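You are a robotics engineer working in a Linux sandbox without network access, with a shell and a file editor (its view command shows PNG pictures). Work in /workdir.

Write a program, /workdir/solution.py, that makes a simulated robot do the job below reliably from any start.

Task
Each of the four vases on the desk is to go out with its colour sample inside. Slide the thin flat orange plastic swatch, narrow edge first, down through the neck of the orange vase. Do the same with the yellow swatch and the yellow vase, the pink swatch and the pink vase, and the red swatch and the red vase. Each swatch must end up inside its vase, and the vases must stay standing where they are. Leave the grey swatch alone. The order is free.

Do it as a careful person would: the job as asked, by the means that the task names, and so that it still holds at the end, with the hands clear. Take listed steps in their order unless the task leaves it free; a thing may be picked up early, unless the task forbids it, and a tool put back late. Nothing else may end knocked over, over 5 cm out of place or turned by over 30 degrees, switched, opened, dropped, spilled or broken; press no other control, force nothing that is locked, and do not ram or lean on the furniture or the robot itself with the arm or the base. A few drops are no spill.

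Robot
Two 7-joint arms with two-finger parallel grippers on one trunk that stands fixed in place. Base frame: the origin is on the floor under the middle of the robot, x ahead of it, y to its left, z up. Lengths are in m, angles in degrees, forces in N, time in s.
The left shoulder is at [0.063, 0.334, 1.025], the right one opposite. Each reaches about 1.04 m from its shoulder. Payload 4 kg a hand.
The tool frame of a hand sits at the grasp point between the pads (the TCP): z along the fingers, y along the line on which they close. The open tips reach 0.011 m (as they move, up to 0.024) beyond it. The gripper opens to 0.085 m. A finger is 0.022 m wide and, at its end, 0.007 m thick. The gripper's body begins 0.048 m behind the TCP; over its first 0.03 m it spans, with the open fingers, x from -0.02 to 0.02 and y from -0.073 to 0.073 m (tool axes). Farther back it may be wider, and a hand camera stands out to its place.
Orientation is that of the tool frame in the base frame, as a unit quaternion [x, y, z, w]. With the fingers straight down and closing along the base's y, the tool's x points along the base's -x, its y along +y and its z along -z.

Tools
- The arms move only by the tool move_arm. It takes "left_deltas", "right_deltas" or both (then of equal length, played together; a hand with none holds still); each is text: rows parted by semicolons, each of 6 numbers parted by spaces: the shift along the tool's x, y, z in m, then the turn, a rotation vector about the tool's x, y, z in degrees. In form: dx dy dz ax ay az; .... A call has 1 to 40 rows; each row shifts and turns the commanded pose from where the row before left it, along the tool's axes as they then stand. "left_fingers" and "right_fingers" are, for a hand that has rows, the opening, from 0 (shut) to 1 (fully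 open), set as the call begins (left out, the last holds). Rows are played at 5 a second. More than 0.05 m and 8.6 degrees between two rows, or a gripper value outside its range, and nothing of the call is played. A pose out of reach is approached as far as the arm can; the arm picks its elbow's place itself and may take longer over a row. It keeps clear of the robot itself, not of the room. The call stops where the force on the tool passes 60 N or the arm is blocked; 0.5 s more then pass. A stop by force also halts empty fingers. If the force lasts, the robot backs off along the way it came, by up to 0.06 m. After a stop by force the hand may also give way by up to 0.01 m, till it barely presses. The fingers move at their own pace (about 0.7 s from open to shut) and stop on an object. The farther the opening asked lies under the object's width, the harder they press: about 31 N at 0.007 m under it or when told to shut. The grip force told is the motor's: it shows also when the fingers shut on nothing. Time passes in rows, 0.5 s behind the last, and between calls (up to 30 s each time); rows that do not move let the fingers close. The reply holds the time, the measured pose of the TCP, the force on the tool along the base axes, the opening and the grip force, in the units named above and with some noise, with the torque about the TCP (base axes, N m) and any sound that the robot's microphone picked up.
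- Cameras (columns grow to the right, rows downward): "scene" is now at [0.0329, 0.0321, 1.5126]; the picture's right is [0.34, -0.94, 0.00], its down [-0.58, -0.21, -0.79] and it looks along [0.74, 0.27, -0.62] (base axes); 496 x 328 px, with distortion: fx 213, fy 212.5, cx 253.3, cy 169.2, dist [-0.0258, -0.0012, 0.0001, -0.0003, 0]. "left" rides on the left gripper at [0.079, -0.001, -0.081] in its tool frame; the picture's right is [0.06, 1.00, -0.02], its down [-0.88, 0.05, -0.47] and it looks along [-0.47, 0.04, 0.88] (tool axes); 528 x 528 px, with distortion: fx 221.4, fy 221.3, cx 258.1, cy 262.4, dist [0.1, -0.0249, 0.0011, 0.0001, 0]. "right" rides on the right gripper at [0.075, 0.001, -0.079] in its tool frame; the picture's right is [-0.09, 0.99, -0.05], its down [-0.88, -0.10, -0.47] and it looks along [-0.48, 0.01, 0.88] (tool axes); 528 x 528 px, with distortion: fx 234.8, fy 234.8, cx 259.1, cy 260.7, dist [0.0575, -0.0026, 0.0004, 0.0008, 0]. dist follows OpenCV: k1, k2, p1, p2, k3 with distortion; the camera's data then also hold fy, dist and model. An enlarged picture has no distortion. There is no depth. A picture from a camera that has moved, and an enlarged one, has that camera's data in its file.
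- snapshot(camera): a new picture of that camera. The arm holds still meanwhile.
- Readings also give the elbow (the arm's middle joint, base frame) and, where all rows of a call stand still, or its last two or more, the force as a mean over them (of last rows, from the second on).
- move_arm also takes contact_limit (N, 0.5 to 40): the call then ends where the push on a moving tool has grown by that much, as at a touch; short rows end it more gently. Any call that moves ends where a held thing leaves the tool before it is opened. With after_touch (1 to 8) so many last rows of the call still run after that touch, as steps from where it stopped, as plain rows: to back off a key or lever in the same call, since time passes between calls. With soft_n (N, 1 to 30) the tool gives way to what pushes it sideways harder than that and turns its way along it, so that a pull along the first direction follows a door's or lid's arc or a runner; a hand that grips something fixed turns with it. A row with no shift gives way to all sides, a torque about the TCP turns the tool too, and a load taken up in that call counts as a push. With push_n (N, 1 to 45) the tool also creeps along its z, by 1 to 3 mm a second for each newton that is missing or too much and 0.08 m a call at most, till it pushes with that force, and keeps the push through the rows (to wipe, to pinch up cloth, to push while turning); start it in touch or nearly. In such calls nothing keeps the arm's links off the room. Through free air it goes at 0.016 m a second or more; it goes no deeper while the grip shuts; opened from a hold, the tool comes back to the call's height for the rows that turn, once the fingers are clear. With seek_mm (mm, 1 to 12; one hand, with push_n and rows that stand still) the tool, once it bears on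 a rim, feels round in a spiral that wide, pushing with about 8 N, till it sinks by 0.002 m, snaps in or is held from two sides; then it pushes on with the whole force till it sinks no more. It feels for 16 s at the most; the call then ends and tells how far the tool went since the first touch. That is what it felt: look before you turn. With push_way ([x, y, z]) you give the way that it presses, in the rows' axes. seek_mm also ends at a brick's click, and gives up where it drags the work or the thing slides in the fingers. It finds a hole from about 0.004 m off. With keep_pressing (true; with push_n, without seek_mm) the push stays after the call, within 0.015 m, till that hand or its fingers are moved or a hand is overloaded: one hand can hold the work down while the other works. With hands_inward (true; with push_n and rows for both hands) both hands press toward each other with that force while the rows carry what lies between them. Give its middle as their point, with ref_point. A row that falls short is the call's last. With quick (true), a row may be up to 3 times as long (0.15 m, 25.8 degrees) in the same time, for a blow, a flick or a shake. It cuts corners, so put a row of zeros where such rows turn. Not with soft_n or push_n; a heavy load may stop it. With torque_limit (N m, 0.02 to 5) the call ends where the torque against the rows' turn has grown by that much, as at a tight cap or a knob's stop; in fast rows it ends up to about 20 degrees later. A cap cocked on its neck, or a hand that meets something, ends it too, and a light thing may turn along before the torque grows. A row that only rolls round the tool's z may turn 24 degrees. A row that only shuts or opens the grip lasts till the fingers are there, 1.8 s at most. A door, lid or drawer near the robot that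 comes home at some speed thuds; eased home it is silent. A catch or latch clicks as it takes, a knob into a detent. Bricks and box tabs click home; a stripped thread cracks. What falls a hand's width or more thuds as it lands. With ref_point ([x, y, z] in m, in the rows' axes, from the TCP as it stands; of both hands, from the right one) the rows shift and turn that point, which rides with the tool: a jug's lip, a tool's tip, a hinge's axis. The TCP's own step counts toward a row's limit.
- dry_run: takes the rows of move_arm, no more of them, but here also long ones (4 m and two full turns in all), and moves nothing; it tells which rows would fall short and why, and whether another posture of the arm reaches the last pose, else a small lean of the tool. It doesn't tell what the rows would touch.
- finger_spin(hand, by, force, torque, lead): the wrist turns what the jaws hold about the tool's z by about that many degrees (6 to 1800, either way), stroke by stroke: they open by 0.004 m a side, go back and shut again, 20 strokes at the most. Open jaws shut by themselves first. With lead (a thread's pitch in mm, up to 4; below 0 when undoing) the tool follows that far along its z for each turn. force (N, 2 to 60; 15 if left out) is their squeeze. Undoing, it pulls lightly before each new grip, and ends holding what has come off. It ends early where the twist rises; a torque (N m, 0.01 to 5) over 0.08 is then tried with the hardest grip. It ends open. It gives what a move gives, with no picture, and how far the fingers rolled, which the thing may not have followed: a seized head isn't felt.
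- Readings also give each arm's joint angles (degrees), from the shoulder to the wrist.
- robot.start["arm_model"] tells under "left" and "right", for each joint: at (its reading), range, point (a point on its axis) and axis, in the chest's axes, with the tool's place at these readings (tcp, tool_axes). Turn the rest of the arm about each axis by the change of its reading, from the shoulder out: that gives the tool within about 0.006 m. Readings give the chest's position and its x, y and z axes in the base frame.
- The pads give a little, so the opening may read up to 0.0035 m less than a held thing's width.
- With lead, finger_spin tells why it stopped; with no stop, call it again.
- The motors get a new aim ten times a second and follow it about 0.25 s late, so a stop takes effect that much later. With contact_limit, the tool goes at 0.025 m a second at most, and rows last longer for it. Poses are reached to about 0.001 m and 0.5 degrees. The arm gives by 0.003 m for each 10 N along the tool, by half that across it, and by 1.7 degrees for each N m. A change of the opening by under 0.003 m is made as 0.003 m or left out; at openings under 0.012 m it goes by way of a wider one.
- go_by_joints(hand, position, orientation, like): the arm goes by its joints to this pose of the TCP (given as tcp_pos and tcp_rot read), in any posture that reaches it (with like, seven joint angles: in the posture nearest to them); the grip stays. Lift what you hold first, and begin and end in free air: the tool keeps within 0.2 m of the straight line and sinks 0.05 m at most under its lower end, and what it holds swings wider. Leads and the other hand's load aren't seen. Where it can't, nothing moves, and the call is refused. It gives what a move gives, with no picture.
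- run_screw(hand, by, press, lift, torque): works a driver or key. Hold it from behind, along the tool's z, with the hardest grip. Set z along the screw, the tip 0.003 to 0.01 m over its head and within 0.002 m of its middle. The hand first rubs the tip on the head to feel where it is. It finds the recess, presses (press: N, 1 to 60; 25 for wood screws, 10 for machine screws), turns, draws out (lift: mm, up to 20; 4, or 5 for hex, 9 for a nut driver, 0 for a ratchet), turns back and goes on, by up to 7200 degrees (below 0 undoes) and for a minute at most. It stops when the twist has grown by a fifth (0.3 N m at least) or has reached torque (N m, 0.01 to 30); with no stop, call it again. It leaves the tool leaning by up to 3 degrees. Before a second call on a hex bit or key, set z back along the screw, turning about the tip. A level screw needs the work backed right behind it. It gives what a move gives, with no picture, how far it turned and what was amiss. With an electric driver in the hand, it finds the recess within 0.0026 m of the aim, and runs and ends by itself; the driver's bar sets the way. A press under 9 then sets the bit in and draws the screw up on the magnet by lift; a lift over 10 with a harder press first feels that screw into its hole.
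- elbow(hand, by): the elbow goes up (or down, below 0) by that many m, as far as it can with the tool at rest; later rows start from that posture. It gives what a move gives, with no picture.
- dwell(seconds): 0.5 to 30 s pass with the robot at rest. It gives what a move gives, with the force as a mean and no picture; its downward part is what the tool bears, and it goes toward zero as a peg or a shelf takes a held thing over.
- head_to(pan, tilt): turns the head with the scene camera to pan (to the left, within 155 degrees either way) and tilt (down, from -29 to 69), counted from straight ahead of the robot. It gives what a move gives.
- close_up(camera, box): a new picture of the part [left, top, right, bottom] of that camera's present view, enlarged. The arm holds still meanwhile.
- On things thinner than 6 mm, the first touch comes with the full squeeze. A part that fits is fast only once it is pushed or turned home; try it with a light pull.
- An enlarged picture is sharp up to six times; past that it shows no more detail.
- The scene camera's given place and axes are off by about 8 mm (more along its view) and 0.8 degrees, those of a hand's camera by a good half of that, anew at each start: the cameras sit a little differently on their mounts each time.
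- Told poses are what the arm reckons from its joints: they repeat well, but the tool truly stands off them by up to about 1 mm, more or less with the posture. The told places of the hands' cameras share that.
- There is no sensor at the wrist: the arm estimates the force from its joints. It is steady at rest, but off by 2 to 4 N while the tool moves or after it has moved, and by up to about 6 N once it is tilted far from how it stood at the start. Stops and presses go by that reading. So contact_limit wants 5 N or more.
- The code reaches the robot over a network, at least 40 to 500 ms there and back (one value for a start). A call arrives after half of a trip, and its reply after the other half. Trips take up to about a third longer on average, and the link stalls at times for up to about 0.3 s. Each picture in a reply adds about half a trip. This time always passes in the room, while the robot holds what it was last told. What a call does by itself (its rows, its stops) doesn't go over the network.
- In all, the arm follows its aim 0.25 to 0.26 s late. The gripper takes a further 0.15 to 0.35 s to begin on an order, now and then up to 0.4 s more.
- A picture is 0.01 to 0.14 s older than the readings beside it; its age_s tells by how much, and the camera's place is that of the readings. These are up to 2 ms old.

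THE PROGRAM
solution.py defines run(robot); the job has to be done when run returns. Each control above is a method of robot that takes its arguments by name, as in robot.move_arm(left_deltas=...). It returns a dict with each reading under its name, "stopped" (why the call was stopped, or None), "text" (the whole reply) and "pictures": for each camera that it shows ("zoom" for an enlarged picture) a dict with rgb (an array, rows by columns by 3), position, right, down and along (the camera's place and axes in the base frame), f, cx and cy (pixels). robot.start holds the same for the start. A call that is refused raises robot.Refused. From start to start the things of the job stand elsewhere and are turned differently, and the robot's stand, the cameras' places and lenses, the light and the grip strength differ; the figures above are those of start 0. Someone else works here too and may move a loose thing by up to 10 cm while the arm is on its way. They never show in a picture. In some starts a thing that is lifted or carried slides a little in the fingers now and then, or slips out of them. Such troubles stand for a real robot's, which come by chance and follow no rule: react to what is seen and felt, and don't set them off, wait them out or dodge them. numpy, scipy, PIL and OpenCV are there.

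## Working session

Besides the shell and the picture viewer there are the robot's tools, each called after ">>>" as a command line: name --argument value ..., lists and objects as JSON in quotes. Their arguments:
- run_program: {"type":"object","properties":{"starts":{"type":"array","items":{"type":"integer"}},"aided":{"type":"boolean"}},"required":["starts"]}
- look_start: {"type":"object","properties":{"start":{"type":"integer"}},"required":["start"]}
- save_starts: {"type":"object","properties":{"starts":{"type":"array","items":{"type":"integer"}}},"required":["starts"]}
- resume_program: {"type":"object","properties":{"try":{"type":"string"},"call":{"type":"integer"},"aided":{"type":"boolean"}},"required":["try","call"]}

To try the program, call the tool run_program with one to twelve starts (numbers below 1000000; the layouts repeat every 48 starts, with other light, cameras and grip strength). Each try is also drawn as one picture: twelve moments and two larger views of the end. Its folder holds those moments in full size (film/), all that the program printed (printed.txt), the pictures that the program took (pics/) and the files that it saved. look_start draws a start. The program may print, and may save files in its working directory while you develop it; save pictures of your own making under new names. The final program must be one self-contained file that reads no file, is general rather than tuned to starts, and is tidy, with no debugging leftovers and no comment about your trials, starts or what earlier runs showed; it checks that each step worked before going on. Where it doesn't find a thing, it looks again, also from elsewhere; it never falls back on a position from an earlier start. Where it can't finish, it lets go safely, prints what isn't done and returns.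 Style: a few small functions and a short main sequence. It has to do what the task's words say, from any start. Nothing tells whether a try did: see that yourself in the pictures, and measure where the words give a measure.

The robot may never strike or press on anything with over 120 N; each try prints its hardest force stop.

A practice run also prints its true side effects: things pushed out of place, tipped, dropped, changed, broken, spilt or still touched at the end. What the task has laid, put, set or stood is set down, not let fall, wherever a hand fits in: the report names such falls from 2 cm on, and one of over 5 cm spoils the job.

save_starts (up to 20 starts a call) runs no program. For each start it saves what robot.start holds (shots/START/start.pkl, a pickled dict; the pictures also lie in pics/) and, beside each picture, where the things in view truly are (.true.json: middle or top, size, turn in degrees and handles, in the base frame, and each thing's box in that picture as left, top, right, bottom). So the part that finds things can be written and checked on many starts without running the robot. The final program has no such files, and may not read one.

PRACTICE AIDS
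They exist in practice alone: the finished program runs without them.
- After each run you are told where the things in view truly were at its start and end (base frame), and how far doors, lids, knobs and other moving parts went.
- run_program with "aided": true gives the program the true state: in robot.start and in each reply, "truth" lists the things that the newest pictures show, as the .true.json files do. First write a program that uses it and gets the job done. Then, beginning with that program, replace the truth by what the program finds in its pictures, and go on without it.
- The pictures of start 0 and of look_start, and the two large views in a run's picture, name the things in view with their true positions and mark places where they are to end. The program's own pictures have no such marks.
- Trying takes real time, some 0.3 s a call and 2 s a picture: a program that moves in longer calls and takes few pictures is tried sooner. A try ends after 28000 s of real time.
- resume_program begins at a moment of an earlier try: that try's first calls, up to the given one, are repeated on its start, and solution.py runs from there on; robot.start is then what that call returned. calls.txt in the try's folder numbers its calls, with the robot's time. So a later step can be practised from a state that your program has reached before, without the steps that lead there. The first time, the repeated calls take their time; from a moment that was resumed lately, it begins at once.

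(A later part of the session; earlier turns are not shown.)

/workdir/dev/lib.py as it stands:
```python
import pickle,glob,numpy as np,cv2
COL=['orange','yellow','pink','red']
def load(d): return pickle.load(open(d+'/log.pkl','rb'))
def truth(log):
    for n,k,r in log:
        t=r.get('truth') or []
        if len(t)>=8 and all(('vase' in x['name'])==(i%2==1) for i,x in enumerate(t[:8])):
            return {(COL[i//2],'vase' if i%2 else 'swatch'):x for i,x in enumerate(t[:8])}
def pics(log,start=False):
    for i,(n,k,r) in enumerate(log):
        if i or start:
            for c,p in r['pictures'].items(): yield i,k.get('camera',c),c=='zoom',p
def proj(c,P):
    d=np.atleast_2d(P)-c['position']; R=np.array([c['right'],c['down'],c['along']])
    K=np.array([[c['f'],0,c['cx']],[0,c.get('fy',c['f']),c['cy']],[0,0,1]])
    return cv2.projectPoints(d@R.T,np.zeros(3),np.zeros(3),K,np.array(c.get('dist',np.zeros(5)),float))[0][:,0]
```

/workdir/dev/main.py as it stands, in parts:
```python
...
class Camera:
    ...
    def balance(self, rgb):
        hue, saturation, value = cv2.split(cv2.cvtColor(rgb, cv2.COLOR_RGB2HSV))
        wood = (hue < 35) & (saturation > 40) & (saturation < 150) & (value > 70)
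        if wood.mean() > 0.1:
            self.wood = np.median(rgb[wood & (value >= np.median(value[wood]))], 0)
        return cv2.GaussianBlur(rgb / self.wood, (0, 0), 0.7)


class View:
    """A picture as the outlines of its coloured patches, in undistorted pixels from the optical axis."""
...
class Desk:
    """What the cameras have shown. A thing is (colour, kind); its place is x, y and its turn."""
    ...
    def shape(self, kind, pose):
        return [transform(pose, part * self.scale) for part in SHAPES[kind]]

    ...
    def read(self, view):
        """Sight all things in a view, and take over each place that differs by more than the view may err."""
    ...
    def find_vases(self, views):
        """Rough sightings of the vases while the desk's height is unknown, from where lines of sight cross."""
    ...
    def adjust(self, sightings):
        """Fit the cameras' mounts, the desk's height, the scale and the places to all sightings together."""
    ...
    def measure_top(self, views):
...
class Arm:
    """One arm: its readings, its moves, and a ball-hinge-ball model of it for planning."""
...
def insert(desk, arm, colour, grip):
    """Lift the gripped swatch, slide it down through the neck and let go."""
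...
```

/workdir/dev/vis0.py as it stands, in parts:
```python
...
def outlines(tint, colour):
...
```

```bash
cd /workdir && cat > dev/t4.py <<'E'
import sys; sys.path.insert(0,'dev')
from lib import *
for d in sorted(glob.glob('runs/009*')):
    log=load(d); z=min(t['foot_top_z'][0] for t in log[0][2]['truth']); out=[]; prev=False
    for i,(n,k,r) in enumerate(log):
        if n=='snapshot':
            up=[t for t in r['truth'] if 'swatch' in t['name'] and t['centre'][2]>z+.1]
            if up: out.append(('' if prev else f'| {i}:')+str(up[0].get('tilt')))
            prev=bool(up)
    print(d[-7:],*out)
E
python3 dev/t4.py; grep -h "#\(2[6-9]\|3[0-3]\) " runs/007_start17/printed.txt | cut -c1-170
```

```text
_start0 | 39:0 77 73 84 75 90 78 91 | 89:0 | 150:0 71 63 88 64 88 64 89 | 226:0 | 293:0 | 322:0 | 350:0 | 391:0
start10 | 39:0 | 93:0 | 122:0 98 110 122 118 96 92 71 | 197:0 90 89 89 89 89 89 89 | 258:0 | 287:0 97 108 117 | 324:0 90 89 88 89 88 89 89 | 377:0 | 405:0 | 434:0 97 107 117 | 471:0 89 89 89 89 88 88 89
start13 | 39:0 | 67:0 87 88 88 88 88 88 89 | 117:0 | 145:0 92 86 95 97 95 86 88 | 188:0 | 212:180 | 248:0 | 298:0
start18 | 65:0 | 119:0 | 173:0 | 252:0 | 281:0 | 366:0
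start22 | 77:0 86 91 92 92 92 92 92 | 173:0 | 201:0 | 230:0 | 263:0 | 291:0 | 346:0 | 400:0
start28 | 65:0 | 119:0 | 174:0 | 202:0 | 231:0 | 259:0 | 288:0 | 342:0 | 371:0 | 399:0 | 428:0 | 456:0
_start3 | 39:0 | 93:0 | 118:0 | 146:4 | 175:0 | 222:0 | 250:0 | 279:0 | 379:0
_start8 | 39:0 | 80:0 93 84 82 78 77 | 129:0 | 196:0 | 225:0 | 266:0 91 92 91
  #26 t=60.5 move_arm r [0.808, -0.1334, 0.713] [ 24  67   9  70  27  13 -50] w 0.0474 F [-1.1, 0.5, 1.6]  stopped in row 10 (right hand): the force on the tool changed b
  #27 t=61.4 move_arm r [0.8072, -0.1335, 0.7153] [ 24  66   8  70  27  14 -49] w 0.0474 F [1.0, -0.1, 1.2]   
  #28 t=62.7 move_arm r [0.8071, -0.1334, 0.7152] [ 24  66   8  70  27  14 -49] w 0.0274 F [0.2, 0.4, 0.8]   
  #30 t=63.6 move_arm r [0.8083, -0.1321, 0.7156] [ 24  66   8  69  27  14 -49] w 0.0274 F [-0.7, 1.0, -0.3]   
  #31 t=65.4 move_arm r [0.7849, -0.1341, 0.914] [ 20  46   0  71  24  31 -39] w 0.0274 F [-0.3, 1.0, -0.7]   
  #33 t=73.3 go_by_joints r [0.6755, -0.2672, 0.9156] [ -12   37   -1  112 -107   38  -37] w 0.0274 F [-1.6, -0.8, 1.3] ('like', [-12, 37, 0, 112, -107, 38, -37])  
```

```bash
cd /workdir && cat >> dev/lib.py <<'E'
import os
def calibrated(d,log,M):
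    f=d+'/desk.pkl'
    if not os.path.exists(f):
        desk=M.Desk(None)
        V=[M.View(desk.cameras[cam],p) for i,cam,zoom,p in list(pics(log))[:9]]
        S=desk.find_vases(V[:3]); desk.adjust(S)
        desk.adjust(sum([desk.read(v) for v in V],[])); desk.measure_top(V[1:3])
        pickle.dump(dict(z=desk.z,scale=desk.scale,places=desk.places,mat=desk.mat,top=desk.top,left_limit=desk.left_limit,cams={k:(c.mount_error,c.wood) for k,c in desk.cameras.items()}),open(f,'wb'))
    s=pickle.load(open(f,'rb')); desk=M.Desk(None)
    for k,(e,w) in s.pop('cams').items(): desk.cameras[k].mount_error=e; desk.cameras[k].wood=w
    desk.__dict__.update(s); return desk
def distort(p,px):
    K=np.array([[p['f'],0,p['cx']],[0,p.get('fy',p['f']),p['cy']],[0,0,1]])
    return cv2.projectPoints(np.c_[px/p['f'],np.ones(len(px))],np.zeros(3),np.zeros(3),K,np.array(p.get('dist',np.zeros(5)),float))[0][:,0]
def tile(ims,cols,out='/tmp/m.png'):
    ims=list(ims)+[np.zeros_like(ims[0])]*(-len(ims)%cols)
    cv2.imwrite(out,np.vstack([np.hstack(ims[k:k+cols]) for k in range(0,len(ims),cols)])[:,:,::-1])
E
cat > dev/t5.py <<'E'
import sys; sys.path.insert(0,'dev')
from lib import *
import main as M
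np.set_printoptions(suppress=True, linewidth=200, precision=1)
class R: pass
ims=[]
for s,i,c in ((13,39,'pink'),(0,39,'pink'),(0,42,'pink'),(0,45,'pink'),(10,125,'yellow'),(10,134,'yellow'),(8,39,'pink'),(8,89,'yellow')):
    d=f'runs/009_start{s}'; log=load(d); desk=calibrated(d,log,M); r=R(); r.start=log[0][2]
    while log[i][0]!='snapshot': i+=1
    h=log[i][1]['camera']; a=M.Arm(r,h); a.reply=[x[2] for x in log[:i] if 'time' in x[2] and 'left_tcp_pos' in x[2]][-1]
    p=log[i][2]['pictures'][h]; v=M.View(desk.cameras[h],p)
    im=cv2.resize(p['rgb'],None,fx=2,fy=2,interpolation=cv2.INTER_CUBIC)
    for col,rgb in zip(M.COLOURS,((0,255,0),(0,255,255),(255,255,255),(0,0,255))):
      for o in v.outlines[col]:
        for q in distort(p,o): cv2.circle(im,tuple(np.round(q*2+.5).astype(int)),0,rgb)
    print(s,i,desk.cameras[h].mount_error*[1e3,1e3,1e3,57,57,57],desk.cameras[h].wood,[t for t in log[i][2]['truth'] if 'swatch' in t['name'] and t['centre'][2]>desk.z+.1])
    ims.append(im[400:860,330:730])
tile(ims,4)
E
OMP_NUM_THREADS=1 python3 dev/t5.py
```

```text
13 39 [-3.  -0.4  7.6 -0.2  0.1 -0.6] [142. 128.  91.] [{'name': 'colour swatch', 'centre': [0.852, 0.231, 0.905], 'size': [0.066, 0.028, 0.005], 'yaw': 12.0, 'tilt': 0, 'foot_top_z': [0.903, 0.908]}]
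0 39 [1.5 2.7 1.8 0.  0.1 0. ] [228. 181. 154.] [{'name': 'colour swatch', 'centre': [0.743, 0.414, 0.994], 'size': [0.074, 0.032, 0.005], 'yaw': -67.0, 'tilt': 0, 'foot_top_z': [0.992, 0.997]}]
0 42 [1.5 2.7 1.8 0.  0.1 0. ] [194. 146. 118.] [{'name': 'colour swatch', 'centre': [0.639, 0.307, 1.014], 'size': [0.074, 0.032, 0.005], 'yaw': -148.0, 'tilt': 77, 'foot_top_z': [0.977, 1.051]}]
0 45 [1.5 2.7 1.8 0.  0.1 0. ] [201. 154. 126.] [{'name': 'colour swatch', 'centre': [0.638, 0.311, 1.013], 'size': [0.074, 0.032, 0.005], 'yaw': -101.0, 'tilt': 73, 'foot_top_z': [0.977, 1.05]}]
10 125 [ 3.7  1.2 11.3 -0.5  0.1 -0.1] [213. 198. 166.] [{'name': 'colour swatch', 'centre': [0.678, -0.284, 0.878], 'size': [0.061, 0.026, 0.004], 'yaw': 27.0, 'tilt': 98, 'foot_top_z': [0.847, 0.909]}]
10 134 [ 3.7  1.2 11.3 -0.5  0.1 -0.1] [190. 171. 141.] [{'name': 'colour swatch', 'centre': [0.672, -0.293, 0.874], 'size': [0.061, 0.026, 0.004], 'yaw': 64.0, 'tilt': 118, 'foot_top_z': [0.846, 0.902]}]
8 39 [ 2.5  0.3  6.4 -0.1 -0.5  0.2] [191. 150. 111.] [{'name': 'colour swatch', 'centre': [0.821, 0.177, 0.956], 'size': [0.068, 0.029, 0.005], 'yaw': 41.0, 'tilt': 0, 'foot_top_z': [0.954, 0.958]}]
8 89 [ 3.2  2.8 -0.1  0.2 -0.2  0.1] [213. 180. 136.] [{'name': 'colour swatch', 'centre': [0.681, -0.403, 0.974], 'size': [0.068, 0.029, 0.005], 'yaw': -154.0, 'tilt': 82, 'foot_top_z': [0.94, 1.008]}]
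```

View /tmp/m.png

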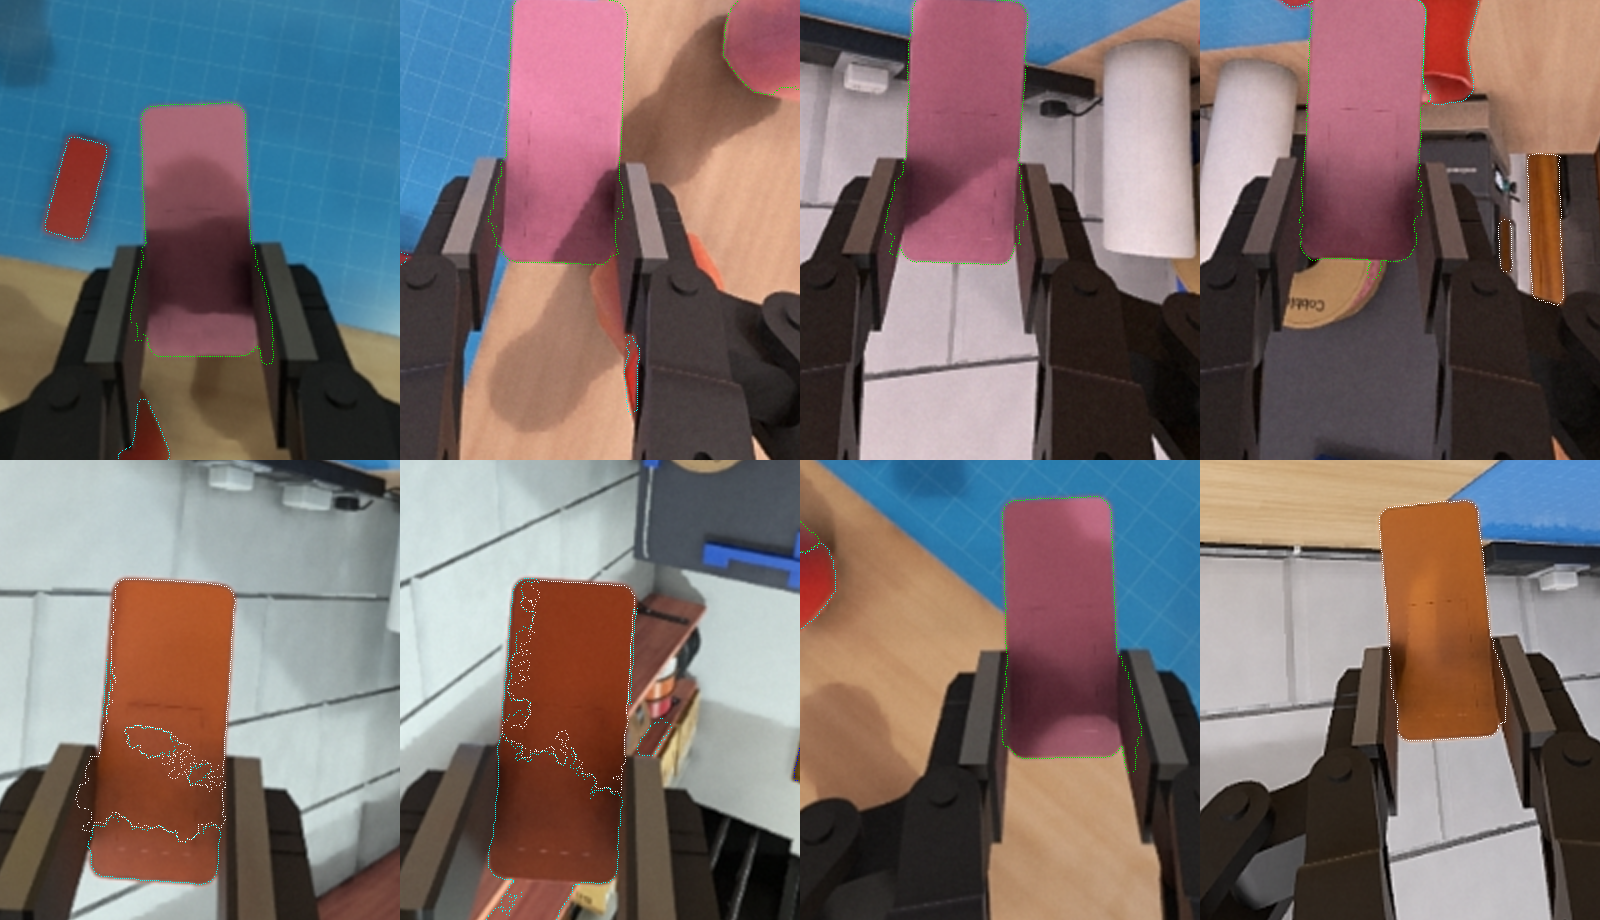

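```bash
cd /workdir && cat > dev/t6.py <<'E'
import sys; sys.path.insert(0,'dev')
from lib import *
import main as M
np.set_printoptions(suppress=True, linewidth=200, precision=1)
out=[]
for d in sorted(glob.glob('runs/009*')):
    log=load(d); desk=calibrated(d,log,M)
    for i,cam,zoom,p in pics(log):
        T=log[i][2]['truth']
        img=desk.cameras[cam].balance(p['rgb'])
        for t in T:
            kind='vase' if 'vase' in t['name'] else 'swatch'
            c=np.array(t['centre']); dist=np.linalg.norm(c-p['position'])
            if (c-p['position'])@p['along']<.6*dist: continue
            u=proj(p,c)[0]; r=p['f']*(.04 if kind=='vase' else .035)/dist
            m=np.zeros(img.shape[:2],np.uint8); cv2.circle(m,tuple(np.round(u).astype(int)),int(r),1,-1)
            R,G,B=cv2.split(img); ch=(R-G)+1j*(G-B); s=abs(ch)/(img.max(2)+.05); a=np.angle(ch,deg=True)
            k=cv2.erode(((s>.27)&(a>-85)&(a<110)).astype(np.uint8),np.ones((5,5)))
            n,lab=cv2.connectedComponents(k); ui=np.round(u).astype(int)
            if not(0<=ui[0]<m.shape[1] and 0<=ui[1]<m.shape[0]) or not lab[ui[1],ui[0]]: continue
            px=img[(m>0)&(lab==lab[ui[1],ui[0]])]
            if len(px)>15: out.append((d[-2:],i,cam,'held' if kind=='swatch' and c[2]>desk.z+.1 else kind,c[1],px[::1+len(px)//300].astype(np.float32)))
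pickle.dump(out,open('/tmp/px.pkl','wb'))
E
OMP_NUM_THREADS=2 python3 dev/t6.py; cat > dev/t7.py <<'E'
import pickle,numpy as np,cv2
O=pickle.load(open('/tmp/px.pkl','rb'))
im=np.full((900,1500,3),255,np.uint8)
for row,wood in enumerate(((1,1,1),(1,.9,.8),(1,.82,.63))):
    for k,(d,i,cam,kind,y,px) in enumerate(O):
        q=px*wood; a=np.degrees(np.arctan2(q[:,1]-q[:,2],q[:,0]-q[:,1])); lo,md,hi=np.percentile(a,[5,50,95])
        Y=row*300+{'vase':0,'swatch':95,'held':190}[kind]+int(90*k/len(O)); X=lambda a:int(650+a*8)
        col=tuple(int(c) for c in (np.median(px,0)/np.median(px,0).max()*[230,190,145])[::-1])
        cv2.circle(im,(X(md),Y),2,col,-1); cv2.circle(im,(X(lo),Y),0,(255,0,0),-1); cv2.circle(im,(X(hi),Y),0,(0,120,0),-1)
    for a in range(-80,110,10): cv2.putText(im,str(a),(650+a*8-8,row*300+295),0,.4,(0,0,0))
cv2.imwrite('/tmp/m.png',im)
E
python3 dev/t7.py
```

```text
(no output)
```

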